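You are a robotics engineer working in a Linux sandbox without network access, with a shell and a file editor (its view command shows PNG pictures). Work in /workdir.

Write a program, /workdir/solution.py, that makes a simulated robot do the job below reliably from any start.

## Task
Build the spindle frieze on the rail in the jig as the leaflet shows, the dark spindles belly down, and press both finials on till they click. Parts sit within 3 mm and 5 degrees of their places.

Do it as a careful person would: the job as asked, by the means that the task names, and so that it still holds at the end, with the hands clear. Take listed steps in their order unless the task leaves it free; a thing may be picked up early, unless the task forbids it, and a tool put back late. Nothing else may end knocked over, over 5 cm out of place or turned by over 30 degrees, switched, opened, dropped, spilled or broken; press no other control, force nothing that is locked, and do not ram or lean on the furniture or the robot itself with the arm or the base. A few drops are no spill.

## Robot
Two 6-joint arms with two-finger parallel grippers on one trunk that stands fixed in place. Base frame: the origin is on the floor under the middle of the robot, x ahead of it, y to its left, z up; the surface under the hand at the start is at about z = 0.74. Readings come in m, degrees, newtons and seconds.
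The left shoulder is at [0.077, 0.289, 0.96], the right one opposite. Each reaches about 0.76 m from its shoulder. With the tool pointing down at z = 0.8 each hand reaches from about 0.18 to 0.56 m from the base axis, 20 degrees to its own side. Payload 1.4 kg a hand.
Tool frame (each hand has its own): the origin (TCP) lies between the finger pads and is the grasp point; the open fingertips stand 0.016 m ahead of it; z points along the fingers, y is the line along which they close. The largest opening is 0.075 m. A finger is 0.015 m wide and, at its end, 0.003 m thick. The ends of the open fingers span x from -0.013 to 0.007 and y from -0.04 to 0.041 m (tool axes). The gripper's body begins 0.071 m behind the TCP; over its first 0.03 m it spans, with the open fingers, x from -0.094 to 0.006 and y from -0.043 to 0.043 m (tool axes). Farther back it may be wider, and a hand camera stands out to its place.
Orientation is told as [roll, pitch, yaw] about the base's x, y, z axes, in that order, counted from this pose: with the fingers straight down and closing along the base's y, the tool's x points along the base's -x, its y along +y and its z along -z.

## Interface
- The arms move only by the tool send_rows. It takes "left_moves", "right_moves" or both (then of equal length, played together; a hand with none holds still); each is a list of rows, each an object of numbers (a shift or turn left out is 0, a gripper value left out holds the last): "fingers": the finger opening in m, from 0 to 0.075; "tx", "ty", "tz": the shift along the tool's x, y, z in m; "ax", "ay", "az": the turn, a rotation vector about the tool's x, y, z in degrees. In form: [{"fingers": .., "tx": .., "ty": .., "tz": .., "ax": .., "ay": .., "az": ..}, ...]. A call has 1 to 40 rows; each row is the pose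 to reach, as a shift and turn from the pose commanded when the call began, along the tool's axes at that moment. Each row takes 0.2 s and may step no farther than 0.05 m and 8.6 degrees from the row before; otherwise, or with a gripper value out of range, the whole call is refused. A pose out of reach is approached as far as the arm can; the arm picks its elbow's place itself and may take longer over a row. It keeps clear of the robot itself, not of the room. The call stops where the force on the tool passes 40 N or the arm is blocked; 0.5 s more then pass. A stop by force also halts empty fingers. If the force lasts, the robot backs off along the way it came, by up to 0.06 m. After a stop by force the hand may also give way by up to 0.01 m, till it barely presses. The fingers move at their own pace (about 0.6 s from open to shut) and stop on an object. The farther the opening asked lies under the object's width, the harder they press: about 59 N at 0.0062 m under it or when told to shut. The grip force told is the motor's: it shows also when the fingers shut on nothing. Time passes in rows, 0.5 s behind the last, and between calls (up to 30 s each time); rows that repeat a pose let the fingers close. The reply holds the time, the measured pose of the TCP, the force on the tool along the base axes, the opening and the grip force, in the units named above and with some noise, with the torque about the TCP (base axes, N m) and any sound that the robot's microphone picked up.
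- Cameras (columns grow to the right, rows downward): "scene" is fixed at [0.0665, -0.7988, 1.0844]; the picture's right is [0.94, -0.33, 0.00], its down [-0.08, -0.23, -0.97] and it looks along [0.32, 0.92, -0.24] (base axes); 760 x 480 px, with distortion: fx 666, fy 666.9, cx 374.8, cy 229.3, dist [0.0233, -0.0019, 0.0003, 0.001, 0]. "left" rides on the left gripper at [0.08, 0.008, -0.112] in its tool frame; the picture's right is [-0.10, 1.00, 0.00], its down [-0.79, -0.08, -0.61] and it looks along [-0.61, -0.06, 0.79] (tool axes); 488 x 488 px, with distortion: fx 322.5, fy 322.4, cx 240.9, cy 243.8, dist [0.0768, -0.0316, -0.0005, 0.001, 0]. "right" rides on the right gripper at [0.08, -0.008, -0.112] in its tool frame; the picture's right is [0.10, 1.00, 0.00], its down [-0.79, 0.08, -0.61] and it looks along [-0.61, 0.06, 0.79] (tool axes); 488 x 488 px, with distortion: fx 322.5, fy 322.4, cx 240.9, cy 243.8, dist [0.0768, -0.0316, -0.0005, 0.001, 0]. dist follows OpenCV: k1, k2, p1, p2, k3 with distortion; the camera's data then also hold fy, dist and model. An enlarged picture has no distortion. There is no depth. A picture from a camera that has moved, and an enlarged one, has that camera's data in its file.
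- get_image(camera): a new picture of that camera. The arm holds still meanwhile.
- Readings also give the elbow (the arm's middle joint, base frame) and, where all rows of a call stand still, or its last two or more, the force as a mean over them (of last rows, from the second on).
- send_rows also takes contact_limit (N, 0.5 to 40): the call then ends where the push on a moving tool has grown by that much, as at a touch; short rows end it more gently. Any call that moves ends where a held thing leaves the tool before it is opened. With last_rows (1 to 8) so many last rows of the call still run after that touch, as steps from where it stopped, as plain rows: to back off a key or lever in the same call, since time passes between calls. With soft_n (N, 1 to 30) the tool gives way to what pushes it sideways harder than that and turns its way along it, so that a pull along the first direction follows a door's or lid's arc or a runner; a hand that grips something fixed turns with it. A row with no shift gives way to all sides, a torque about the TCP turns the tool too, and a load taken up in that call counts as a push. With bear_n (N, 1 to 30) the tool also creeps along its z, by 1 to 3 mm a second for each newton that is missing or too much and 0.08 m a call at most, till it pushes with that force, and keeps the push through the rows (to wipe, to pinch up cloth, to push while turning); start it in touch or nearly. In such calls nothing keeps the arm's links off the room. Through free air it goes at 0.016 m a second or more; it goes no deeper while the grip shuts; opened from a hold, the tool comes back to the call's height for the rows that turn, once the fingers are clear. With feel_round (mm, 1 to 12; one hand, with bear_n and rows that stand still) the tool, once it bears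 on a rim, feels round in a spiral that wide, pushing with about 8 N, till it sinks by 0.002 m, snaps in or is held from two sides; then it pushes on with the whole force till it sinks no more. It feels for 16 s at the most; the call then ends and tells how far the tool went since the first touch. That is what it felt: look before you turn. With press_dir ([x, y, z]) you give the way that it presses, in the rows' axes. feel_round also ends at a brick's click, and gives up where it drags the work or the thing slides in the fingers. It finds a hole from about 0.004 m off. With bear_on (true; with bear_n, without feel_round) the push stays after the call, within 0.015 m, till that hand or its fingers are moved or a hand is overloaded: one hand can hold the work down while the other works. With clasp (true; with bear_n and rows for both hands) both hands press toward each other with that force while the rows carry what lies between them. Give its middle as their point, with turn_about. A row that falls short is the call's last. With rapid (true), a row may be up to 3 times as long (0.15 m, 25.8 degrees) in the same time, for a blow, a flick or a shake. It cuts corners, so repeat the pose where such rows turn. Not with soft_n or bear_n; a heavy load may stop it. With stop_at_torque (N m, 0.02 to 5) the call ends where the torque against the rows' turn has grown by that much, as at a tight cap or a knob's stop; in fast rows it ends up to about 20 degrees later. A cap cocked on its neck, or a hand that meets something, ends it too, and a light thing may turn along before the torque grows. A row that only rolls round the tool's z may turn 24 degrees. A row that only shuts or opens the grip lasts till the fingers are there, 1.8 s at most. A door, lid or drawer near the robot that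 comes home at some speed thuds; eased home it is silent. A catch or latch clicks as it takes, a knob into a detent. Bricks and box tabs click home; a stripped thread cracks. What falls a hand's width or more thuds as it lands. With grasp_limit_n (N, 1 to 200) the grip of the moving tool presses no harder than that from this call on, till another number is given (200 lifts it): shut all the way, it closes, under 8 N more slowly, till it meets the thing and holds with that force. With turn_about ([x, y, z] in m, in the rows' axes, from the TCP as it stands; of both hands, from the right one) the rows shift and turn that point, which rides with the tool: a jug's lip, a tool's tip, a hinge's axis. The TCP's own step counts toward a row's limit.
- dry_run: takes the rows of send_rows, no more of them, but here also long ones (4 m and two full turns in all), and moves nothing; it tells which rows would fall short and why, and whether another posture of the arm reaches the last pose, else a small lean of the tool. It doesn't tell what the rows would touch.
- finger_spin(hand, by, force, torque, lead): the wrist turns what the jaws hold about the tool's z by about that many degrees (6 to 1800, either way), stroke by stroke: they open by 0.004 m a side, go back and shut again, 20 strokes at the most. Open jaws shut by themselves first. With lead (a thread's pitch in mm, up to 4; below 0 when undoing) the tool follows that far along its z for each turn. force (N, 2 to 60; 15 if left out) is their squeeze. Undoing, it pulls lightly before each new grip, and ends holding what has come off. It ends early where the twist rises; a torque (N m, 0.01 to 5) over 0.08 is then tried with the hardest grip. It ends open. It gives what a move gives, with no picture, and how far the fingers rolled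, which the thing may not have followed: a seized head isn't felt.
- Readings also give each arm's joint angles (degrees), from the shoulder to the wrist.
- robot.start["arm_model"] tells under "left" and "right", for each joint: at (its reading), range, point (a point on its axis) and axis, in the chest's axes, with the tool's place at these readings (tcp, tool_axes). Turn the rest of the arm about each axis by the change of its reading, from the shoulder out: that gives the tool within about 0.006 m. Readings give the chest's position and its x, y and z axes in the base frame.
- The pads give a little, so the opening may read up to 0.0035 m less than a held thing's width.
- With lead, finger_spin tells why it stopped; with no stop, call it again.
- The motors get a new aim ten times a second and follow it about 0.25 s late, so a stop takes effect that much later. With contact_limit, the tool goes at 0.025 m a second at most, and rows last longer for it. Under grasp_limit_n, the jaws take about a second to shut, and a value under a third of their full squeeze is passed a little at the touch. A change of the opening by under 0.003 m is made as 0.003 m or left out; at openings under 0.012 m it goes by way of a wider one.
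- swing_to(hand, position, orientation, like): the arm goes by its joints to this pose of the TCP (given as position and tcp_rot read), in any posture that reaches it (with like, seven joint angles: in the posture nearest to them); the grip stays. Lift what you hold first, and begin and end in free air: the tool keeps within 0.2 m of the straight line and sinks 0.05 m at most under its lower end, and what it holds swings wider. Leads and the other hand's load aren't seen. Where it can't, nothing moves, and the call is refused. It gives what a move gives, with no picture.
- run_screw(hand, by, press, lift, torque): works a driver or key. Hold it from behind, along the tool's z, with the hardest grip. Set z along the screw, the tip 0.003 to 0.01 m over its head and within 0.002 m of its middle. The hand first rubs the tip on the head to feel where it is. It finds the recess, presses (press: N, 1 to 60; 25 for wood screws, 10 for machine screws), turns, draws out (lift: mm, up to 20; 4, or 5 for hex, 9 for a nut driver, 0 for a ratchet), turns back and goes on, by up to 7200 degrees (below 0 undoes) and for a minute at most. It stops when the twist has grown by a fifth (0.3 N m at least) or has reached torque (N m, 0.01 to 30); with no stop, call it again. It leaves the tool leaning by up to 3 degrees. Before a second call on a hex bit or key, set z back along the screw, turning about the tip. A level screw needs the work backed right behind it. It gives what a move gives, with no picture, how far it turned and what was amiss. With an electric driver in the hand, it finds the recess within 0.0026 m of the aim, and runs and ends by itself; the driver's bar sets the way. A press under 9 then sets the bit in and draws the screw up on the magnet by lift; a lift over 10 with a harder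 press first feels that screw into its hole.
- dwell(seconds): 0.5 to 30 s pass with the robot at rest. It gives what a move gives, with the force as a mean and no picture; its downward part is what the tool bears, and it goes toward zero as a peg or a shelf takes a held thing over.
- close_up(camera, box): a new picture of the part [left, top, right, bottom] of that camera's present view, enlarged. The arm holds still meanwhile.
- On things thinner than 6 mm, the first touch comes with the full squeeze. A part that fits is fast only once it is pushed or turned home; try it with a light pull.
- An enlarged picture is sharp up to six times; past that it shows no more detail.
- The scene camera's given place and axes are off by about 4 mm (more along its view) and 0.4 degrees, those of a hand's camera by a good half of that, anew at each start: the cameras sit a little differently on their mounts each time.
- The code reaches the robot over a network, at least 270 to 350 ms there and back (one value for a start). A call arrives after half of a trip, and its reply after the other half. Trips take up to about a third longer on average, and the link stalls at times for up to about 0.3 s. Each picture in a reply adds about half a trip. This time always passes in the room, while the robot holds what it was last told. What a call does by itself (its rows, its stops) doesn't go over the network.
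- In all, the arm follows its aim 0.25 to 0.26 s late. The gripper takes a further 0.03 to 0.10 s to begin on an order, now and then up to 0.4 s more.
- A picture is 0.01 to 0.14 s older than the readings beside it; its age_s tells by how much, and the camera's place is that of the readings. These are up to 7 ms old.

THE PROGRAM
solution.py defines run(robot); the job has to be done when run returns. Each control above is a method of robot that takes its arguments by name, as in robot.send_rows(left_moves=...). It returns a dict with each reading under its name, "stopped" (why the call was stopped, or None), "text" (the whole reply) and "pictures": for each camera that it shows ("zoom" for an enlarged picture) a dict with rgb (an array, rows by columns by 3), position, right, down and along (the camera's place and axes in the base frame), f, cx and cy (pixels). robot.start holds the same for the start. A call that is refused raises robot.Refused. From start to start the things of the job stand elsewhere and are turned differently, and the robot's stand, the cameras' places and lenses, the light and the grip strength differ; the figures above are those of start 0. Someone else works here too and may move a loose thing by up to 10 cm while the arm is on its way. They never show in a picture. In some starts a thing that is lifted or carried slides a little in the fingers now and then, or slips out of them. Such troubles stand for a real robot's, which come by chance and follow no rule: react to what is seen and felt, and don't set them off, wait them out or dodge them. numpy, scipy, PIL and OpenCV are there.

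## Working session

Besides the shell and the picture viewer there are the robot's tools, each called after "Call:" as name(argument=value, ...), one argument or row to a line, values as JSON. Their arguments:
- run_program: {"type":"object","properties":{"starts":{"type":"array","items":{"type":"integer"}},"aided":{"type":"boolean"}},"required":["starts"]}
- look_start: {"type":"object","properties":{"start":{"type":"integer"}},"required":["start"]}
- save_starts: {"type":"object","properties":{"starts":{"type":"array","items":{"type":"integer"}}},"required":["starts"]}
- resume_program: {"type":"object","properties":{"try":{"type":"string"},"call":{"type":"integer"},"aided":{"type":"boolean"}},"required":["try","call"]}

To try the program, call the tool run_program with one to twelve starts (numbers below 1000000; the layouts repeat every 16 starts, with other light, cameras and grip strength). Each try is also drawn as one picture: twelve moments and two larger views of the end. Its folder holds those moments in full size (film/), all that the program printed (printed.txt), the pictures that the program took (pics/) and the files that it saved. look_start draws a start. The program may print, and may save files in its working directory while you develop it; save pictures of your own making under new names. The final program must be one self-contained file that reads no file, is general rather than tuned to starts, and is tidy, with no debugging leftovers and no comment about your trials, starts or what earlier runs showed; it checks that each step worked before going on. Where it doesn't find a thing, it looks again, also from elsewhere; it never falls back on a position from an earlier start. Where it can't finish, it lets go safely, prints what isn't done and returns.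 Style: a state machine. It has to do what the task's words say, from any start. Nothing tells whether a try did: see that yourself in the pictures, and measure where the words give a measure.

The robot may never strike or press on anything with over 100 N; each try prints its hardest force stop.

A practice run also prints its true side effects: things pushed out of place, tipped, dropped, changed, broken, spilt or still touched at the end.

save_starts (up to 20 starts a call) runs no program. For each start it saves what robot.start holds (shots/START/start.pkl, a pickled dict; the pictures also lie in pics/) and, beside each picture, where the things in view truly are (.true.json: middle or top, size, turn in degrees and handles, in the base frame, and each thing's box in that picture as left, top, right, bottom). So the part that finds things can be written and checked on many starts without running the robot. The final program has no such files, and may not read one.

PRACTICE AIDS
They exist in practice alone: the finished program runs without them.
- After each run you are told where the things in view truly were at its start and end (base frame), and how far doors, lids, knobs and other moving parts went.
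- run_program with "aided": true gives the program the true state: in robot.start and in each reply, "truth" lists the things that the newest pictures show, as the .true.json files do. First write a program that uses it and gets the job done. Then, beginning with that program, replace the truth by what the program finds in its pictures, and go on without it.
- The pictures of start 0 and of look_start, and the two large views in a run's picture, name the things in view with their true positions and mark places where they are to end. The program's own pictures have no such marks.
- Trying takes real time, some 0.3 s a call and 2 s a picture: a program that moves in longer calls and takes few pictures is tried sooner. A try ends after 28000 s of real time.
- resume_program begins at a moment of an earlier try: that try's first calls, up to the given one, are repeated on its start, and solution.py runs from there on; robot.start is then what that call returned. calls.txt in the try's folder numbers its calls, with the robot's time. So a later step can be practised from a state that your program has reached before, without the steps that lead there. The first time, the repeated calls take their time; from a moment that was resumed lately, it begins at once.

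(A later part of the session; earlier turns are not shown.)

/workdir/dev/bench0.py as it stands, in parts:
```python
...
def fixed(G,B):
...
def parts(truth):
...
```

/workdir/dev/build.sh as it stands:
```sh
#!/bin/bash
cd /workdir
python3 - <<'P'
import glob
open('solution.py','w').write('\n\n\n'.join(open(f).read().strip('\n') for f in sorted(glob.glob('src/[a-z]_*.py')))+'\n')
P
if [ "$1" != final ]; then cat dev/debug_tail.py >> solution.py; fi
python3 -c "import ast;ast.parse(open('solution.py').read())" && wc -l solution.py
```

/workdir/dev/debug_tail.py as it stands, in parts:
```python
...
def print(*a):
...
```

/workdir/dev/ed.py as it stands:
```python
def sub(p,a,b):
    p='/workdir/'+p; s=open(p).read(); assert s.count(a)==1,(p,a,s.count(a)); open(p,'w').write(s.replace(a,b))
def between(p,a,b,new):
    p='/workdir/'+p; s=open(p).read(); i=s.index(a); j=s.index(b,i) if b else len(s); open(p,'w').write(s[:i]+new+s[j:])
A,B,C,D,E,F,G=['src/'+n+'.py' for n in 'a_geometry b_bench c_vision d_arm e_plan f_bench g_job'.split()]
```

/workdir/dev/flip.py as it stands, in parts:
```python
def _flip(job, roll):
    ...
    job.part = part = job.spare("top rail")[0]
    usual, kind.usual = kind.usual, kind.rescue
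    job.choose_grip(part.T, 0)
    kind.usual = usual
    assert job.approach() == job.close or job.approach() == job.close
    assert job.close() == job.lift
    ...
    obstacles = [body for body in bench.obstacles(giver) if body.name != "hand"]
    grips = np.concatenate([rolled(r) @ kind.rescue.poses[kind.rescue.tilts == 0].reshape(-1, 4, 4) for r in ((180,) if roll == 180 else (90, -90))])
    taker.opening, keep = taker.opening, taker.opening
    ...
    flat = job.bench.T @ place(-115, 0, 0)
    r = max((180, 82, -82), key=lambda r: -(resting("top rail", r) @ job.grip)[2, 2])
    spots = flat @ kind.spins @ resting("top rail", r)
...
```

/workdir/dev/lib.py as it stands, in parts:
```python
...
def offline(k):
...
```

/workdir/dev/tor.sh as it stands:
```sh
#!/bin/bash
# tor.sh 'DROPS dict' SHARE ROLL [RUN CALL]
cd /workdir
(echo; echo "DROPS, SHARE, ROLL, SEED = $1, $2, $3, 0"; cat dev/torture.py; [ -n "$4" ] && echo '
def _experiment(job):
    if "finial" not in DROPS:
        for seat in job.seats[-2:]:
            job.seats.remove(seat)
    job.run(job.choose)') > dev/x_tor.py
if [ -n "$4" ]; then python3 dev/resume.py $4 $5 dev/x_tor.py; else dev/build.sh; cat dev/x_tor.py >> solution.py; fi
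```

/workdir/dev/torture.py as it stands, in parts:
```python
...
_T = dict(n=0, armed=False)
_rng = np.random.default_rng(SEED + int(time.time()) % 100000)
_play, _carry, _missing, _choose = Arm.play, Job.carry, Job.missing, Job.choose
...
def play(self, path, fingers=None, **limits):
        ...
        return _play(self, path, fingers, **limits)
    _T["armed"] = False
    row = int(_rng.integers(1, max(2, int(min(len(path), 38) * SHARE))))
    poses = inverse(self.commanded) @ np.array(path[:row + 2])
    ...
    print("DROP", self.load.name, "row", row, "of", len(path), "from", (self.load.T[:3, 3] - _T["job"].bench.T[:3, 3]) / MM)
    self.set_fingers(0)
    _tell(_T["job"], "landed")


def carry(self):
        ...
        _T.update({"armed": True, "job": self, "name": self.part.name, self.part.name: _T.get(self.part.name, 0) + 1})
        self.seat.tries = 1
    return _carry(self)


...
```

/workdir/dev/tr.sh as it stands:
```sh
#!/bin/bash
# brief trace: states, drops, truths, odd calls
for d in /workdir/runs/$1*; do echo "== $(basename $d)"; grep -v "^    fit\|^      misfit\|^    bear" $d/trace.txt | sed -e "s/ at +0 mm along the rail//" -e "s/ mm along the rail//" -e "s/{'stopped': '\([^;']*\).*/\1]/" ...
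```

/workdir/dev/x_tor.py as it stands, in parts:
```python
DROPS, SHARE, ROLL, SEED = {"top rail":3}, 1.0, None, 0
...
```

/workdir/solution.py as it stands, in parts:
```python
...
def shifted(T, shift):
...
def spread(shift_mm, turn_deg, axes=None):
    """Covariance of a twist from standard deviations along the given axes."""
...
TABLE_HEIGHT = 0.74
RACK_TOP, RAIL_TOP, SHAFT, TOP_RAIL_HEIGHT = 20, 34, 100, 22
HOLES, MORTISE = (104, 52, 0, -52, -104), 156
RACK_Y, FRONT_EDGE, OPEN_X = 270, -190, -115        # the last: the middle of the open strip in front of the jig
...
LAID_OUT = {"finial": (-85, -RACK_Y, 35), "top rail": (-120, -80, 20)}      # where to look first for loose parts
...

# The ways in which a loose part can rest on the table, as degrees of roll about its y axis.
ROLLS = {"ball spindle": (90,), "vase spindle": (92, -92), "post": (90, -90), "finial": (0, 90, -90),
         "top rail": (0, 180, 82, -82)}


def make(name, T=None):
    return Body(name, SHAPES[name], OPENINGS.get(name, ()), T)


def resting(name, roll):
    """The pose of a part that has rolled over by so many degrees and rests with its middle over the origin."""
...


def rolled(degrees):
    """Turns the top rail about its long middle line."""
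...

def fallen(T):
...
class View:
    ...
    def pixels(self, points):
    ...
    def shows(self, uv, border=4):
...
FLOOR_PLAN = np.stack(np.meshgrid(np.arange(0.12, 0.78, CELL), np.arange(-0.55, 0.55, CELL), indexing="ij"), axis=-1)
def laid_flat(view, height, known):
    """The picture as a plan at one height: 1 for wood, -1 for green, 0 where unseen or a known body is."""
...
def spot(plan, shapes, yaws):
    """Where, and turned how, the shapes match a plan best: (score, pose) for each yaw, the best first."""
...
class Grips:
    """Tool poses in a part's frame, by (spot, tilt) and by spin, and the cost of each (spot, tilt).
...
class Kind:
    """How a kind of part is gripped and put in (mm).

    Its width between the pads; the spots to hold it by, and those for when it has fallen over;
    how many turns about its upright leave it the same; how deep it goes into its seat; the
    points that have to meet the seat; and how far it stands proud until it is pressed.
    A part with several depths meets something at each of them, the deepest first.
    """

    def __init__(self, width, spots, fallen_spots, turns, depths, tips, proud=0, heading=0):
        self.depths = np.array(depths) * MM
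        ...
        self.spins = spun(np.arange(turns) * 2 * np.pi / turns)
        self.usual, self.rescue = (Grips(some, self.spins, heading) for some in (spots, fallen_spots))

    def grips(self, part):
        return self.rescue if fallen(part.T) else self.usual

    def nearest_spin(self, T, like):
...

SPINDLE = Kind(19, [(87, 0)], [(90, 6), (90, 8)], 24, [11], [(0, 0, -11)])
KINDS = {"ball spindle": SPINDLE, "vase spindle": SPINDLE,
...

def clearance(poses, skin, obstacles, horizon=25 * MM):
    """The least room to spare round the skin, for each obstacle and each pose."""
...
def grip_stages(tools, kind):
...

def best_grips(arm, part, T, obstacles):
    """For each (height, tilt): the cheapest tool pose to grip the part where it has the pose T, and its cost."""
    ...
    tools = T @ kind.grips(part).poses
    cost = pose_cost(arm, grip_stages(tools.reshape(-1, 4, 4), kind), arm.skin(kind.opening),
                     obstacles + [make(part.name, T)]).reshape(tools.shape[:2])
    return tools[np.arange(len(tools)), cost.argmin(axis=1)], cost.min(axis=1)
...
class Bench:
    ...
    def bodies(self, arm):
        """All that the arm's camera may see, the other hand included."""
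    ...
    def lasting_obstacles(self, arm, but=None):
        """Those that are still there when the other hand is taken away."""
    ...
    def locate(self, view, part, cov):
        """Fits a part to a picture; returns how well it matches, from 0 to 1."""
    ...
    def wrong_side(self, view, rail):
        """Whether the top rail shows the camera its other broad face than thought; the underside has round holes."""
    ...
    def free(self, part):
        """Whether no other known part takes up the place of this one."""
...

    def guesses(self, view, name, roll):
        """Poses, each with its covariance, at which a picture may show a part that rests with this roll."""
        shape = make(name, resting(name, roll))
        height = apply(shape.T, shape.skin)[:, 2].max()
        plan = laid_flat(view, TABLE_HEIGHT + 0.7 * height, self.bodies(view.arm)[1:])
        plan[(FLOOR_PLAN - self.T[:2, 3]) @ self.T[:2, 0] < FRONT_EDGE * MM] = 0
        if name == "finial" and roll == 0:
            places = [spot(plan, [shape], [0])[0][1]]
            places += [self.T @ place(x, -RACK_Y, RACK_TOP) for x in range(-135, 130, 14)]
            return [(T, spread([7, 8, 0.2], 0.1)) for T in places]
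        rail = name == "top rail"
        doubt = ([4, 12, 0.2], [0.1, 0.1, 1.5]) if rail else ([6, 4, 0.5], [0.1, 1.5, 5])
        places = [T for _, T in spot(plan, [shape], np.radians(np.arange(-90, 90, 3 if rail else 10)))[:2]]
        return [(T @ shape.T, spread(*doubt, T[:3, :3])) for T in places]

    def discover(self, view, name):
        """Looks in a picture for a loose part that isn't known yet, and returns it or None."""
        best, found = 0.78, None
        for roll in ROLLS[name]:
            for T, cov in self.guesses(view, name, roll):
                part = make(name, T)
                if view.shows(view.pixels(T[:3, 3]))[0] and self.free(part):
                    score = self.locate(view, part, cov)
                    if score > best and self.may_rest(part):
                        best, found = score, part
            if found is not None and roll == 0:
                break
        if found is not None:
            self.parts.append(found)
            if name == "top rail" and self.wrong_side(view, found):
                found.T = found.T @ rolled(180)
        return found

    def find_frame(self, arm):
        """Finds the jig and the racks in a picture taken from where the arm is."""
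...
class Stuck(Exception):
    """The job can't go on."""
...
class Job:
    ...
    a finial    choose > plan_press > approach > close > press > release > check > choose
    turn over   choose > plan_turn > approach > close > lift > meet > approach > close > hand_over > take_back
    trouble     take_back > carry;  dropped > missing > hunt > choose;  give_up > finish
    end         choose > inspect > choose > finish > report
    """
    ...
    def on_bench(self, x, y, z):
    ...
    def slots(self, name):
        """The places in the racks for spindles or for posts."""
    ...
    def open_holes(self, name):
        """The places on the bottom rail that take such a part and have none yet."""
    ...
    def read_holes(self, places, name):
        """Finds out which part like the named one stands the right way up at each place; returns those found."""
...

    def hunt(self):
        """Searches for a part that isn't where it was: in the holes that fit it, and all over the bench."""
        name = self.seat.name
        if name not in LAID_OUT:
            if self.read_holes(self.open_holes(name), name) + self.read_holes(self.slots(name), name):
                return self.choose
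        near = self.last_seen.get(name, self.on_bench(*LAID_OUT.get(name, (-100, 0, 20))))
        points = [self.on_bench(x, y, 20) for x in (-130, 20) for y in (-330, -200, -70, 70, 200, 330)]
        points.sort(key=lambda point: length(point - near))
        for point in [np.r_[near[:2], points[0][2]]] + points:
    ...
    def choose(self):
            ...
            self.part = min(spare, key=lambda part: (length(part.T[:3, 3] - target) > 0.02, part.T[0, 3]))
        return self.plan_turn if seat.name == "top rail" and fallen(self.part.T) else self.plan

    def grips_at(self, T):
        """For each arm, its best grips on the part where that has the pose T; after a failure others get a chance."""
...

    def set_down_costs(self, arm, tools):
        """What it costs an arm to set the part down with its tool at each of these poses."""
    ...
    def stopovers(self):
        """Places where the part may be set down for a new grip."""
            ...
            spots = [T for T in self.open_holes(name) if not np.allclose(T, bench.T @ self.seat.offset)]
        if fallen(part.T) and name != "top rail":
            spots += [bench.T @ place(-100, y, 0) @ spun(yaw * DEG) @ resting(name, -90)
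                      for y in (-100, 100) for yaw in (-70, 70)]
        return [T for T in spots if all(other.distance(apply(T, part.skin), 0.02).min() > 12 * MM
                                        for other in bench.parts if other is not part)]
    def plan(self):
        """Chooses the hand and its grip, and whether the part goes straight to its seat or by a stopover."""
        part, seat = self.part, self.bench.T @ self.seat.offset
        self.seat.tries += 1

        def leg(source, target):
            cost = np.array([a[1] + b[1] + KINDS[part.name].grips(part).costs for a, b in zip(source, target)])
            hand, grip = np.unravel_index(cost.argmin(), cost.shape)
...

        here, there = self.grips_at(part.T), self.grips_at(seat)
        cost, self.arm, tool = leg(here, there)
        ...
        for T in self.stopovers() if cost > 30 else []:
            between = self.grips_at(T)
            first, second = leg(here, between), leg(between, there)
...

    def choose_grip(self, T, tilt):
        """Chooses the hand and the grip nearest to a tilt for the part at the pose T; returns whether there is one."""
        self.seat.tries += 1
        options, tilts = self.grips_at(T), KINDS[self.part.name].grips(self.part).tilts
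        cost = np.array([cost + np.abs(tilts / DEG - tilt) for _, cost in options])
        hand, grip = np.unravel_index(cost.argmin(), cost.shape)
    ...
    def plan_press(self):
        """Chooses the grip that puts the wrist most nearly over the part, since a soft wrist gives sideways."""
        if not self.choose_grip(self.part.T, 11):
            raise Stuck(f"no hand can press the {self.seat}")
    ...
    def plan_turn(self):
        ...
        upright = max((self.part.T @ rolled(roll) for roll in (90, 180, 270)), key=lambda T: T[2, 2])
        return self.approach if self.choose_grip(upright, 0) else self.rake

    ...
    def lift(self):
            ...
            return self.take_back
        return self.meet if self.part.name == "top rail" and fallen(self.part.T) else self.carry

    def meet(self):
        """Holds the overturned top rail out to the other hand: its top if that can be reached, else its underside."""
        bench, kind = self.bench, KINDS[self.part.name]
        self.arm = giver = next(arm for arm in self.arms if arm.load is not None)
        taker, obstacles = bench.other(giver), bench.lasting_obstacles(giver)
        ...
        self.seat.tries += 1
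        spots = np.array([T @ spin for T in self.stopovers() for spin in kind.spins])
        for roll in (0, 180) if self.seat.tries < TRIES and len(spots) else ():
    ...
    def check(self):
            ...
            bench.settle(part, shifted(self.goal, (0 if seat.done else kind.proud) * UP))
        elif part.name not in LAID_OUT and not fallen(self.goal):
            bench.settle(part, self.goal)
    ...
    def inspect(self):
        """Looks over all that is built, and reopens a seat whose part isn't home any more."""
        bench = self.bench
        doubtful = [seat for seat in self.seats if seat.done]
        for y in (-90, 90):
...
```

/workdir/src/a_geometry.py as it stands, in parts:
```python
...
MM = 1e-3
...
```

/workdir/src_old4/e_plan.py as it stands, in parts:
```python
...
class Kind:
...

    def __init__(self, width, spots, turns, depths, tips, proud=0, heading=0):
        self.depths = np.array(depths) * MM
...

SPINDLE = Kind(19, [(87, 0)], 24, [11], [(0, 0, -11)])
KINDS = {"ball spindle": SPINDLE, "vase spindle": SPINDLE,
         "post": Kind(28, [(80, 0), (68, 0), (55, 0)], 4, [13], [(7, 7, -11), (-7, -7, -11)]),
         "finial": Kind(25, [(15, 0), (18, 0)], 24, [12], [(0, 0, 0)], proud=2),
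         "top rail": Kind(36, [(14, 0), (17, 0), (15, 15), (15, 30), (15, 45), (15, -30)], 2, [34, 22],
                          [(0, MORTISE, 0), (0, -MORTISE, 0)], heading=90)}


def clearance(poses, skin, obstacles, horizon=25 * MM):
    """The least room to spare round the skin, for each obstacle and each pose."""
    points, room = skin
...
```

```bash
cd /workdir; dev/tr.sh 037
```

```text
== 037_start74
TRUTH [11, 0, 0, 0, 0];TRUTH [11, 0, 0, 0, 0];push -100.8788561543088 5.027208696839083 2.532708217274238;TRUTH [([-58.0, 4.0, 11.0], 92.0, 0)];MISSING 195;CHOOSE 195;INSPECT 195;CHOOSE 207;APPROACH 207 ball spindle at -104 | right tilt 24 heading 30;CLOSE 213;LIFT 214 width 16.7;CARRY 216;ALIGN 217;LOWER 220;RELEASE 224;CHECK 226;CHOOSE 227;INSPECT 227;CHOOSE 232;HUNT 232;CHOOSE 238;RAKE 238;MISSING 246;HUNT 246;CHOOSE 248;APPROACH 248 top rail | left tilt 15 heading -90;CLOSE 253;LIFT 254 width 35.7;CARRY 256;ALIGN 258;LOWER 276;RELEASE 282;CHECK 284;CHOOSE 290;INSPECT 290;CHOOSE 295;FINISH 295;Done: the frieze is built.;calls 296 real 190 cpu 46;
```

```bash
cd /workdir/dev; python3 - <<'E'
from ed import *
sub('dev/torture.py','''    _T["armed"] = False
''','''    if _T.pop("skip", False):
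        return _play(self, path, fingers, **limits)
    _T["armed"] = False
''')
sub('dev/torture.py','''        self.seat.tries = 1
''','''        self.seat.tries = 1
        _T["skip"] = self.part.name in ("top rail", "finial") and _rng.random() < 0.5
''')
sub('dev/torture.py','''    self.set_fingers(0)
''','''    self.hold_still()
    self.set_fingers(0)
''')
sub('dev/torture.py','min(len(path), 38) * SHARE','min(len(path) - 2, 38) * SHARE')
E
cd ..; dev/tor.sh '{"finial":2}' 0.8 None 020_start72 241
```

```text
1997 solution.py
states at [17, 37, 63, 87, 109, 129, 152, 173, 194, 199, 241, 260, 273, 296, 309, 317]
```

Call:
resume_program(
  try="020_start72",
  call=241,
  aided=true,
)

```text
start 72: the program ran to its end; ended at 719 s after 120 calls; force stops 0; side effects: none; picture: runs/038_start72/film.png
truly, at the start (base frame, m): top rail middle [0.317, 0.104, 0.751], turned -85.0 degrees; ball spindle middle [0.395, 0.365, 0.81], turned -90.0 degrees; vase spindle middle [0.34, 0.365, 0.81], turned -90.0 degrees; ball spindle middle [0.45, 0.365, 0.81], turned -90.0 degrees; vase spindle middle [0.505, 0.365, 0.81], turned -90.0 degrees; ball spindle middle [0.56, 0.365, 0.81], turned -90.0 degrees; end post middle [0.485, -0.175, 0.82], turned -90.0 degrees; end post middle [0.55, -0.175, 0.82], turned -90.0 degrees; acorn finial middle [0.366, -0.179, 0.778], turned -100.0 degrees; acorn finial middle [0.44, -0.172, 0.778], turned -96.0 degrees; brass lever middle [0.338, -0.415, 0.755], turned -90.0 degrees; steel lever middle [0.395, -0.415, 0.755], turned -90.0 degrees; copper lever middle [0.451, -0.415, 0.755], turned -90.0 degrees; cross screwdriver middle [0.33, -0.635, 0.755], turned 90.0 degrees; dead bolt middle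 [0.525, -0.394, 0.748], turned -90.0 degrees; latch bolt middle [0.585, -0.4, 0.747], turned -90.0 degrees
truly, at the end (base frame, m): top rail middle [0.46, 0.095, 0.885], turned -90.0 degrees; ball spindle middle [0.46, -0.009, 0.824], turned -150.0 degrees; vase spindle middle [0.46, 0.043, 0.824], turned -150.0 degrees; ball spindle middle [0.46, 0.095, 0.824], turned -135.0 degrees; vase spindle middle [0.46, 0.147, 0.824], turned -120.0 degrees; ball spindle middle [0.46, 0.199, 0.824], turned -105.0 degrees; end post middle [0.46, 0.251, 0.834], turned 90.0 degrees; end post middle [0.46, -0.061, 0.835], turned 0.0 degrees; acorn finial middle [0.46, 0.251, 0.915], turned -19.0 degrees; acorn finial middle [0.46, -0.061, 0.915], turned -78.0 degrees; brass lever middle [0.338, -0.415, 0.755], turned -90.0 degrees; steel lever middle [0.395, -0.415, 0.755], turned -90.0 degrees; copper lever middle [0.451, -0.415, 0.755], turned -90.0 degrees; dead bolt middle [0.525, -0.394, 0.748], turned -90.0 degrees; cross screwdriver middle [0.33, -0.635, 0.755], turned 90.0 degrees; latch bolt middle [0.585, -0.4, 0.747], turned -90.0 degrees
Done: the frieze is built.
calls 361 real 176 cpu 37
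```

```bash
cd /workdir; dev/tr.sh 038;  dev/tor.sh '{"post":1}' 0.8 None 020_start72 173
```

```text
== 038_start72
CHOOSE 241;APPROACH 241 finial at +156 | left tilt 25 heading -60;CLOSE 246;LIFT 247 width 24.8;CARRY 249
DROP finial row 4 of 30 from [ -79.3 -186.2   90.6];TRUTH landed [([-84.0, -216.0, 18.0], -93.0, 0), ([-16.0, -263.0, 38.0], -96.0, 0)];DROPPED 253;MISSING 255;HUNT 255;CHOOSE 258;APPROACH 258 finial at +156 | left tilt 15 heading -75;CLOSE 267;LIFT 268 width 23.4;CARRY 270;ALIGN 271;LOWER 276;RELEASE 280;CHECK 282;CHOOSE 283;APPROACH 283 finial at +156 | left tilt 10 heading -15;CLOSE 293;PRESS 294;   [call 298: {'heard': 'snap'}];RELEASE 299;CHECK 301;CHOOSE 302;APPROACH 302 finial at -156 | right tilt 15 heading 15;CLOSE 309;LIFT 310 width 23.4
DROP finial row 2 of 6 from [ -19.7 -266.2   43.3];TRUTH landed [([4.0, 160.0, 175.0], -19.0, 0), ([-16.0, -261.0, 38.0], -93.0, 0)];DROPPED 314;MISSING 316;HUNT 316;CHOOSE 318;APPROACH 318 finial at -156 | right tilt 15 heading 15;CLOSE 322;LIFT 323 width 23.8;CARRY 325;ALIGN 327;LOWER 330;RELEASE 334;CHECK 336;CHOOSE 337;APPROACH 337 finial at -156 | right tilt 10 heading 30;CLOSE 343;PRESS 344;   [call 348: {'heard': 'snap'}];RELEASE 349;CHECK 351;CHOOSE 352;INSPECT 352;CHOOSE 360;FINISH 360;Done: the frieze is built.;calls 361 real 176 cpu 37;
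1997 solution.py
states at [17, 37, 63, 87, 109, 129, 152, 173, 194, 199, 241, 260, 273, 296, 309, 317]
```

Call:
resume_program(
  try="020_start72",
  call=173,
  aided=true,
)

```text
start 72: the program ran to its end; ended at 450 s after 45 calls; force stops 0; side effects: none; picture: runs/039_start72/film.png
truly, at the start (base frame, m): top rail middle [0.317, 0.104, 0.751], turned -85.0 degrees; ball spindle middle [0.395, 0.365, 0.81], turned -90.0 degrees; vase spindle middle [0.34, 0.365, 0.81], turned -90.0 degrees; ball spindle middle [0.45, 0.365, 0.81], turned -90.0 degrees; vase spindle middle [0.505, 0.365, 0.81], turned -90.0 degrees; ball spindle middle [0.56, 0.365, 0.81], turned -90.0 degrees; end post middle [0.485, -0.175, 0.82], turned -90.0 degrees; end post middle [0.55, -0.175, 0.82], turned -90.0 degrees; acorn finial middle [0.366, -0.179, 0.778], turned -100.0 degrees; acorn finial middle [0.44, -0.172, 0.778], turned -96.0 degrees; brass lever middle [0.338, -0.415, 0.755], turned -90.0 degrees; steel lever middle [0.395, -0.415, 0.755], turned -90.0 degrees; copper lever middle [0.451, -0.415, 0.755], turned -90.0 degrees; cross screwdriver middle [0.33, -0.635, 0.755], turned 90.0 degrees; dead bolt middle [0.525, -0.394, 0.748], turned -90.0 degrees; latch bolt middle [0.585, -0.4, 0.747], turned -90.0 degrees
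truly, at the end (base frame, m): top rail middle [0.317, 0.104, 0.751], turned -85.0 degrees; ball spindle middle [0.46, -0.009, 0.824], turned -150.0 degrees; vase spindle middle [0.46, 0.043, 0.824], turned -150.0 degrees; ball spindle middle [0.461, 0.096, 0.824], turned -135.0 degrees; vase spindle middle [0.46, 0.147, 0.824], turned -120.0 degrees; ball spindle middle [0.46, 0.2, 0.824], turned -105.0 degrees; end post middle [0.46, 0.251, 0.834], turned 90.0 degrees; end post middle [0.605, -0.126, 0.754], turned -85.0 degrees; acorn finial middle [0.366, -0.179, 0.778], turned -100.0 degrees; acorn finial middle [0.44, -0.172, 0.778], turned -96.0 degrees; brass lever middle [0.338, -0.415, 0.755], turned -90.0 degrees; steel lever middle [0.395, -0.415, 0.755], turned -90.0 degrees; copper lever middle [0.451, -0.415, 0.755], turned -90.0 degrees; dead bolt middle [0.525, -0.394, 0.748], turned -90.0 degrees; cross screwdriver middle [0.33, -0.635, 0.755], turned 90.0 degrees; latch bolt middle [0.585, -0.4, 0.747], turned -90.0 degrees
Stopped: no hand can take the post to its place
Not done: post at -156 mm along the rail; top rail at +0 mm along the rail
calls 218 real 65 cpu 13
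```

```bash
cd /workdir; dev/tr.sh 039
```

```text
== 039_start72
CHOOSE 173;APPROACH 173 post at -156 | right tilt 15 heading -0;CLOSE 182;LIFT 183 width 27.3;CARRY 185
DROP post row 13 of 23 from [  29.5 -189.3   60.3];TRUTH landed [];DROPPED 189;MISSING 191;HUNT 191;CHOOSE 217;RAKE 217;Stopped: no hand can take the post to its place;GIVE_UP 217;FINISH 217;Not done: post at -156; top rail;calls 218 real 65 cpu 13;
```

```bash
cd /workdir/dev; cat > x_lie.py <<'E'


_carry0, _todo = Job.carry, {"post": (-80, -70, 40), "finial": (-110, -100, 62)}


def _carry(job):
    if job.part.name not in _todo:
        return _carry0(job)
    arm, bench = job.arm, job.bench
    x, y, lean = _todo.pop(job.part.name)
    job.park(bench.other(arm))
    goals = bench.T @ place(x, y, 30) @ pose(axes=turn([-lean * DEG, 0, 0])) @ KINDS[job.part.name].spins
    tools = goals @ inverse(arm.hold)
    cost = pose_cost(arm, [tools], arm.skin(), bench.obstacles(arm))
    assert np.isfinite(cost.min()) and job.travel(arm, tools[cost.argmin()])
    arm.set_fingers(0.07)
    arm.hold_still()
    r = job.robot.get_image(camera="scene")
    print("TRUTH", [(np.round((np.array(t["centre"]) - bench.T[:3, 3]) / MM).tolist(), t["yaw"], t.get("tilt")) for t in r["truth"] if job.part.name in t["name"]])
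    job.back_off(arm)
    return job.missing


Job.carry = _carry
E
cd ..; python3 dev/resume.py 020_start72 173 dev/x_lie.py | tail -1
```

```text
states at [17, 37, 63, 87, 109, 129, 152, 173, 194, 199, 241, 260, 273, 296, 309, 317]
```

Call:
resume_program(
  try="020_start72",
  call=173,
  aided=true,
)

```text
start 72: the program ran to its end; ended at 371 s after 16 calls; force stops 0; side effects: frieze post2 is still touched; picture: runs/040_start72/film.png
truly, at the start (base frame, m): top rail middle [0.317, 0.104, 0.751], turned -85.0 degrees; ball spindle middle [0.395, 0.365, 0.81], turned -90.0 degrees; vase spindle middle [0.34, 0.365, 0.81], turned -90.0 degrees; ball spindle middle [0.45, 0.365, 0.81], turned -90.0 degrees; vase spindle middle [0.505, 0.365, 0.81], turned -90.0 degrees; ball spindle middle [0.56, 0.365, 0.81], turned -90.0 degrees; end post middle [0.485, -0.175, 0.82], turned -90.0 degrees; end post middle [0.55, -0.175, 0.82], turned -90.0 degrees; acorn finial middle [0.366, -0.179, 0.778], turned -100.0 degrees; acorn finial middle [0.44, -0.172, 0.778], turned -96.0 degrees; brass lever middle [0.338, -0.415, 0.755], turned -90.0 degrees; steel lever middle [0.395, -0.415, 0.755], turned -90.0 degrees; copper lever middle [0.451, -0.415, 0.755], turned -90.0 degrees; cross screwdriver middle [0.33, -0.635, 0.755], turned 90.0 degrees; dead bolt middle [0.525, -0.394, 0.748], turned -90.0 degrees; latch bolt middle [0.585, -0.4, 0.747], turned -90.0 degrees
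truly, at the end (base frame, m): top rail middle [0.317, 0.104, 0.751], turned -85.0 degrees; ball spindle middle [0.46, -0.009, 0.824], turned -150.0 degrees; vase spindle middle [0.46, 0.043, 0.824], turned -150.0 degrees; ball spindle middle [0.461, 0.096, 0.824], turned -135.0 degrees; vase spindle middle [0.46, 0.147, 0.824], turned -120.0 degrees; ball spindle middle [0.46, 0.2, 0.824], turned -105.0 degrees; end post middle [0.46, 0.251, 0.834], turned 90.0 degrees; end post middle [0.551, -0.175, 0.848], turned -90.0 degrees; acorn finial middle [0.366, -0.179, 0.778], turned -100.0 degrees; acorn finial middle [0.44, -0.172, 0.778], turned -96.0 degrees; dead bolt middle [0.525, -0.394, 0.748], turned -90.0 degrees; latch bolt middle [0.585, -0.4, 0.747], turned -90.0 degrees; copper lever middle [0.451, -0.415, 0.755], turned -90.0 degrees; leaflet middle [0.653, 0.102, 0.873], turned -94.0 degrees; bottom rail middle [0.46, 0.095, 0.763], turned -90.0 degrees; steel lever middle [0.395, -0.415, 0.755], turned -90.0 degrees
Traceback (most recent call last):
  File "solution.py", line 1985, in run
    globals().get("_experiment", lambda job: job.run(job.choose))(job)
    ~~~~~~~~~~~~~~~~~~~~~~~~~~~~~~~~~~~~~~~~~~~~~~~~~~~~~~~~~~~~~^^^^^
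  File "solution.py", line 1985, in <lambda>
    globals().get("_experiment", lambda job: job.run(job.choose))(job)
                                             ~~~~~~~^^^^^^^^^^^^
  File "solution.py", line 1274, in run
    state = state()
  File "solution.py", line 2014, in _carry
    assert np.isfinite(cost.min()) and job.travel(arm, tools[cost.argmin()])
           ^^^^^^^^^^^^^^^^^^^^^^^^^^^^^^^^^^^^^^^^^^^^^^^^^^^^^^^^^^^^^^^^^
AssertionError

calls 189 real 17 cpu 3
```

```bash
cd /workdir; dev/tr.sh 040
```

```text
== 040_start72
CHOOSE 173;APPROACH 173 post at -156 | right tilt 15 heading -0;CLOSE 186;LIFT 187 width 27.3;Traceback (most recent call last):;  File "solution.py", line 1985, in run;    globals().get("_experiment", lambda job: job.run(job.choose))(job);    ~~~~~~~~~~~~~~~~~~~~~~~~~~~~~~~~~~~~~~~~~~~~~~~~~~~~~~~~~~~~~^^^^^;  File "solution.py", line 1985, in <lambda>;    globals().get("_experiment", lambda job: job.run(job.choose))(job);                                             ~~~~~~~^^^^^^^^^^^^;  File "solution.py", line 1274, in run;    state = state();  File "solution.py", line 2014, in _carry;    assert np.isfinite(cost.min()) and job.travel(arm, tools[cost.argmin()]);           ^^^^^^^^^^^^^^^^^^^^^^^^^^^^^^^^^^^^^^^^^^^^^^^^^^^^^^^^^^^^^^^^^;AssertionError;;calls 189 real 17 cpu 3;
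```

```bash
cd /workdir/dev; cat > t58.py <<'E'
from lib import *
from collections import Counter
from multiprocessing import Pool
def one(arg):
  k,name,si=arg
  job=offline(k); b=job.bench; rng=np.random.default_rng(k); C=Counter()
  for s in job.seats[:si]:
      s.part=make(s.name); b.settle(s.part,b.T@s.offset)
  if si<7: b.parts.append(make('top rail',b.T@place(-125,0,0)))
  for a in job.arms:
      a.read=pose((0.28,0.36*a.sign,1.02),pointing(8*DEG,0)); a.angles=a.chain.solve(a.read[None])[0][0]
  job.seat=job.seats[si]; n=0
  while n<5:
    part=make(name,b.T@place(rng.uniform(-170,-40),rng.uniform(-240,240),0)@spun(rng.uniform(-np.pi,np.pi))@resting(name,ROLLS[name][-1]))
    P=apply(part.T,part.skin)
    if not b.may_rest(part) or min(o.distance(P,.02).min() for o in b.parts+b.fixed[1:])<0: continue
    n+=1; b.parts.append(part); job.part=part; job.seat.tries=0; legs=0
    for legs in range(1,4):
      if job.plan()!=job.approach: legs=0; break
      if np.allclose(job.goal,b.T@job.seat.offset): break
      part.T=job.goal
    C[legs]+=1; b.forget(part)
  return name,C
with Pool(4) as p:
  R=p.map(one,[(k,n,s) for k in (9,0,8,2) for n,s in (('vase spindle',3),('post',6),('finial',8))])
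for n in ('vase spindle','post','finial'): print(n,sum((c for m,c in R if m==n),Counter()))
E
time python3 t58.py
```

```text
vase spindle Counter({0: 20})
post Counter({0: 20})
finial Counter({0: 13, 1: 7})
real	1m55.850s
user	3m41.935s
sys	0m4.924s
```

```bash
cd /workdir/dev; python3 - <<'E'
from ed import *
between(B,'\n\n# The ways in which a loose part','def make(','''ROLLS = (0, 180, 82, -82)       # the ways in which the top rail can rest on the table, in degrees about its length


''')
between(B,'def resting(','def rolled(','''def resting(roll):
    """The pose of the top rail when it has rolled over by so many degrees and rests with its middle over the origin."""
    T = pose(axes=turn([0, roll * DEG, 0]))
    points = apply(T, make("top rail").skin)
    low, high = points.min(axis=0), points.max(axis=0)
    return shifted(T, -np.r_[(low + high)[:2] / 2, low[2]])


''')
sub(E,'''    Its width between the pads; the spots to hold it by, and those for when it has fallen over;
    how many turns about its upright leave it the same; how deep it goes into its seat; the
    points that have to meet the seat; and how far it stands proud until it is pressed.
''','''    Its width between the pads; the spots to hold it by; how many turns about its
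    upright leave it the same; how deep it goes into its seat; the points that have
    to meet the seat; and how far it stands proud until it is pressed.
''')
sub(E,'width, spots, fallen_spots, turns','width, spots, turns')
sub(E,'''        self.usual, self.rescue = (Grips(some, self.spins, heading) for some in (spots, fallen_spots))

    def grips(self, part):
        return self.rescue if fallen(part.T) else self.usual
''','''        self.grips = Grips(spots, self.spins, heading)
''')
between(E,'SPINDLE = Kind(','def clearance(','''SPINDLE = Kind(19, [(87, 0)], 24, [11], [(0, 0, -11)])
KINDS = {"ball spindle": SPINDLE, "vase spindle": SPINDLE,
         "post": Kind(28, [(80, 0), (68, 0), (55, 0)], 4, [13], [(7, 7, -11), (-7, -7, -11)]),
         "finial": Kind(25, [(15, 0), (18, 0)], 24, [12], [(0, 0, 0)], proud=2),
         "top rail": Kind(36, [(14, 0), (17, 0), (15, 15), (15, 30), (15, 45), (15, -30)], 2, [34, 22],
                          [(0, MORTISE, 0), (0, -MORTISE, 0)], heading=90)}
TURNING_GRIPS = Grips([(15, 60), (15, -60)], KINDS["top rail"].spins, 90)      # these leave room for a second hand


''')
between(E,'def best_grips(','    cost = pose_cost(arm, grip_stages(tools.reshape','''def best_grips(arm, name, T, grips, obstacles):
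    """For each (spot, tilt): the cheapest tool pose to grip a part that has the pose T, and its cost."""
    kind, tools = KINDS[name], T @ grips.poses
''')
sub(E,'obstacles + [make(part.name, T)]','obstacles + [make(name, T)]')
between(F,'    def guesses(','    def find_frame(','''    def guesses(self, view, name, roll):
        """Poses, each with its covariance, at which a picture may show a finial, or the top rail with this roll."""
        shape = make(name, resting(roll) if name == "top rail" else None)
        height = apply(shape.T, shape.skin)[:, 2].max()
        plan = laid_flat(view, TABLE_HEIGHT + 0.7 * height, self.bodies(view.arm)[1:])
        plan[(FLOOR_PLAN - self.T[:2, 3]) @ self.T[:2, 0] < FRONT_EDGE * MM] = 0
        if name == "finial":
            places = [spot(plan, [shape], [0])[0][1]]
            places += [self.T @ place(x, -RACK_Y, RACK_TOP) for x in range(-135, 130, 14)]
            return [(T, spread([7, 8, 0.2], 0.1)) for T in places]
        places = [T for _, T in spot(plan, [shape], np.radians(np.arange(-90, 90, 3)))[:2]]
        return [(T @ shape.T, spread([4, 12, 0.2], [0.1, 0.1, 1.5], T[:3, :3])) for T in places]

    def discover(self, view, name):
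        """Looks in a picture for a finial or top rail that isn't known yet, and returns it or None."""
        best, found = 0.78, None
        for roll in ROLLS if name == "top rail" else (0,):
            for T, cov in self.guesses(view, name, roll):
                part = make(name, T)
                if view.shows(view.pixels(T[:3, 3]))[0] and self.free(part):
                    score = self.locate(view, part, cov)
                    if score > best and self.may_rest(part):
                        best, found = score, part
            if found is not None and roll == 0:
                break
        if found is not None:
            self.parts.append(found)
            if name == "top rail" and self.wrong_side(view, found):
                found.T = found.T @ rolled(180)
        return found

''')
between(G,'    def hunt(self)','        points = [self.on_bench(x, y, 20)','''    def hunt(self):
        """Searches for a part that isn't where it was: in the holes that fit it, or all over the bench."""
        name = self.seat.name
        if name not in LAID_OUT:
            if self.read_holes(self.open_holes(name), name) + self.read_holes(self.slots(name), name):
                return self.choose
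            raise Stuck(f"no {name} stands in a rack or on the bottom rail")
        near = self.last_seen.get(name, self.on_bench(*LAID_OUT[name]))
''')
sub(G,'''return self.plan_turn if seat.name == "top rail" and fallen(self.part.T) else self.plan''','''return self.plan_turn if fallen(self.part.T) else self.plan''')
sub(G,'''return self.meet if self.part.name == "top rail" and fallen(self.part.T) else self.carry''','''return self.meet if fallen(self.part.T) else self.carry''')
between(G,'    def grips_at(','    def set_down_costs(','''    def grips_at(self, T, grips):
        """For each arm, its best grips on the part where that has the pose T; after a failure others get a chance."""
        found = []
        for arm in self.arms:
            tools, cost = best_grips(arm, self.part.name, T, grips, self.bench.lasting_obstacles(arm, but=self.part))
            found.append((tools, cost + 4 * max(self.seat.tries - 2, 0) * self.rng.random(len(cost))))
        return found

''')
between(G,'''        if fallen(part.T) and name != "top rail":''','''        return [T for T in spots if all(''','')
sub(G,'''        part, seat = self.part, self.bench.T @ self.seat.offset
''','''        part, seat, grips = self.part, self.bench.T @ self.seat.offset, KINDS[self.part.name].grips
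''')
sub(G,'KINDS[part.name].grips(part).costs','grips.costs')
sub(G,'self.grips_at(part.T), self.grips_at(seat)','self.grips_at(part.T, grips), self.grips_at(seat, grips)')
sub(G,'between = self.grips_at(T)','between = self.grips_at(T, grips)')
sub(G,'def choose_grip(self, T, tilt):','def choose_grip(self, T, grips, tilt):')
sub(G,'''        options, tilts = self.grips_at(T), KINDS[self.part.name].grips(self.part).tilts
        cost = np.array([cost + np.abs(tilts / DEG - tilt) for _, cost in options])''','''        options = self.grips_at(T, grips)
        cost = np.array([cost + np.abs(grips.tilts / DEG - tilt) for _, cost in options])''')
sub(G,'self.choose_grip(self.part.T, 11)','self.choose_grip(self.part.T, KINDS[self.part.name].grips, 11)')
sub(G,'self.choose_grip(upright, 0)','self.choose_grip(upright, TURNING_GRIPS, 0)')
sub(G,'kind.rescue.poses[kind.rescue.tilts == 0]','TURNING_GRIPS.poses[TURNING_GRIPS.tilts == 0]')
sub(G,'''        bench, kind = self.bench, KINDS[self.part.name]
        self.arm = giver''','''        bench = self.bench
        self.arm = giver''')
sub(G,'for T in self.stopovers() for spin in kind.spins]','for T in self.stopovers() for spin in KINDS[self.part.name].spins]')
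sub(G,'''        elif part.name not in LAID_OUT and not fallen(self.goal):''','''        elif part.name not in LAID_OUT:''')
sub(G,'''    turn over   choose > plan_turn > approach > close > lift > meet > approach > close > hand_over > take_back
    trouble     take_back > carry;  dropped > missing > hunt > choose;  give_up > finish
''','''    rail fell   choose > plan_turn > approach > close > lift > meet > approach > close > hand_over > take_back
    trouble     take_back > carry;  dropped or rake > missing > hunt > choose;  give_up > finish
''')
s=open('/workdir/dev/flip.py').read()
s=s.replace('''    usual, kind.usual = kind.usual, kind.rescue
    job.choose_grip(part.T, 0)
    kind.usual = usual
''','''    job.choose_grip(part.T, TURNING_GRIPS, 0)
''').replace('kind.rescue','TURNING_GRIPS').replace('resting("top rail", r)','resting(r)')
open('/workdir/dev/flip.py','w').write(s)
E
cd ..; dev/build.sh final; awk 'length>120{print FILENAME": "FNR}' solution.py; python3 -m pyflakes solution.py 2>&1 | head; sed -n '/^OPENINGS/,/^def rolled/p' solution.py; dev/tor.sh '{"top rail":1}' 1.0 None
```

```text
1804 solution.py
python3.13: No module named pyflakes
OPENINGS = {
    "jig": [round_hole(0, y, RAIL_TOP, 9.8) for y in HOLES]
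           + [square_hole(0, y, RAIL_TOP, 14.5) for y in (MORTISE, -MORTISE)],
    "top rail": [square_hole(0, y, TOP_RAIL_HEIGHT, 14.5) for y in (MORTISE, -MORTISE)]
                + [underneath(square_hole(0, y, 0, 14.5)) for y in (MORTISE, -MORTISE)],
    "post": [flute(side, 14.2, y, 16, 84, 1.6) for side in range(4) for y in (-6, 0, 6)],
}
ROLLS = (0, 180, 82, -82)       # the ways in which the top rail can rest on the table, in degrees about its length


def make(name, T=None):
    return Body(name, SHAPES[name], OPENINGS.get(name, ()), T)


def resting(roll):
    """The pose of the top rail when it has rolled over by so many degrees and rests with its middle over the origin."""
    T = pose(axes=turn([0, roll * DEG, 0]))
    points = apply(T, make("top rail").skin)
    low, high = points.min(axis=0), points.max(axis=0)
    return shifted(T, -np.r_[(low + high)[:2] / 2, low[2]])


def rolled(degrees):
1986 solution.py
```

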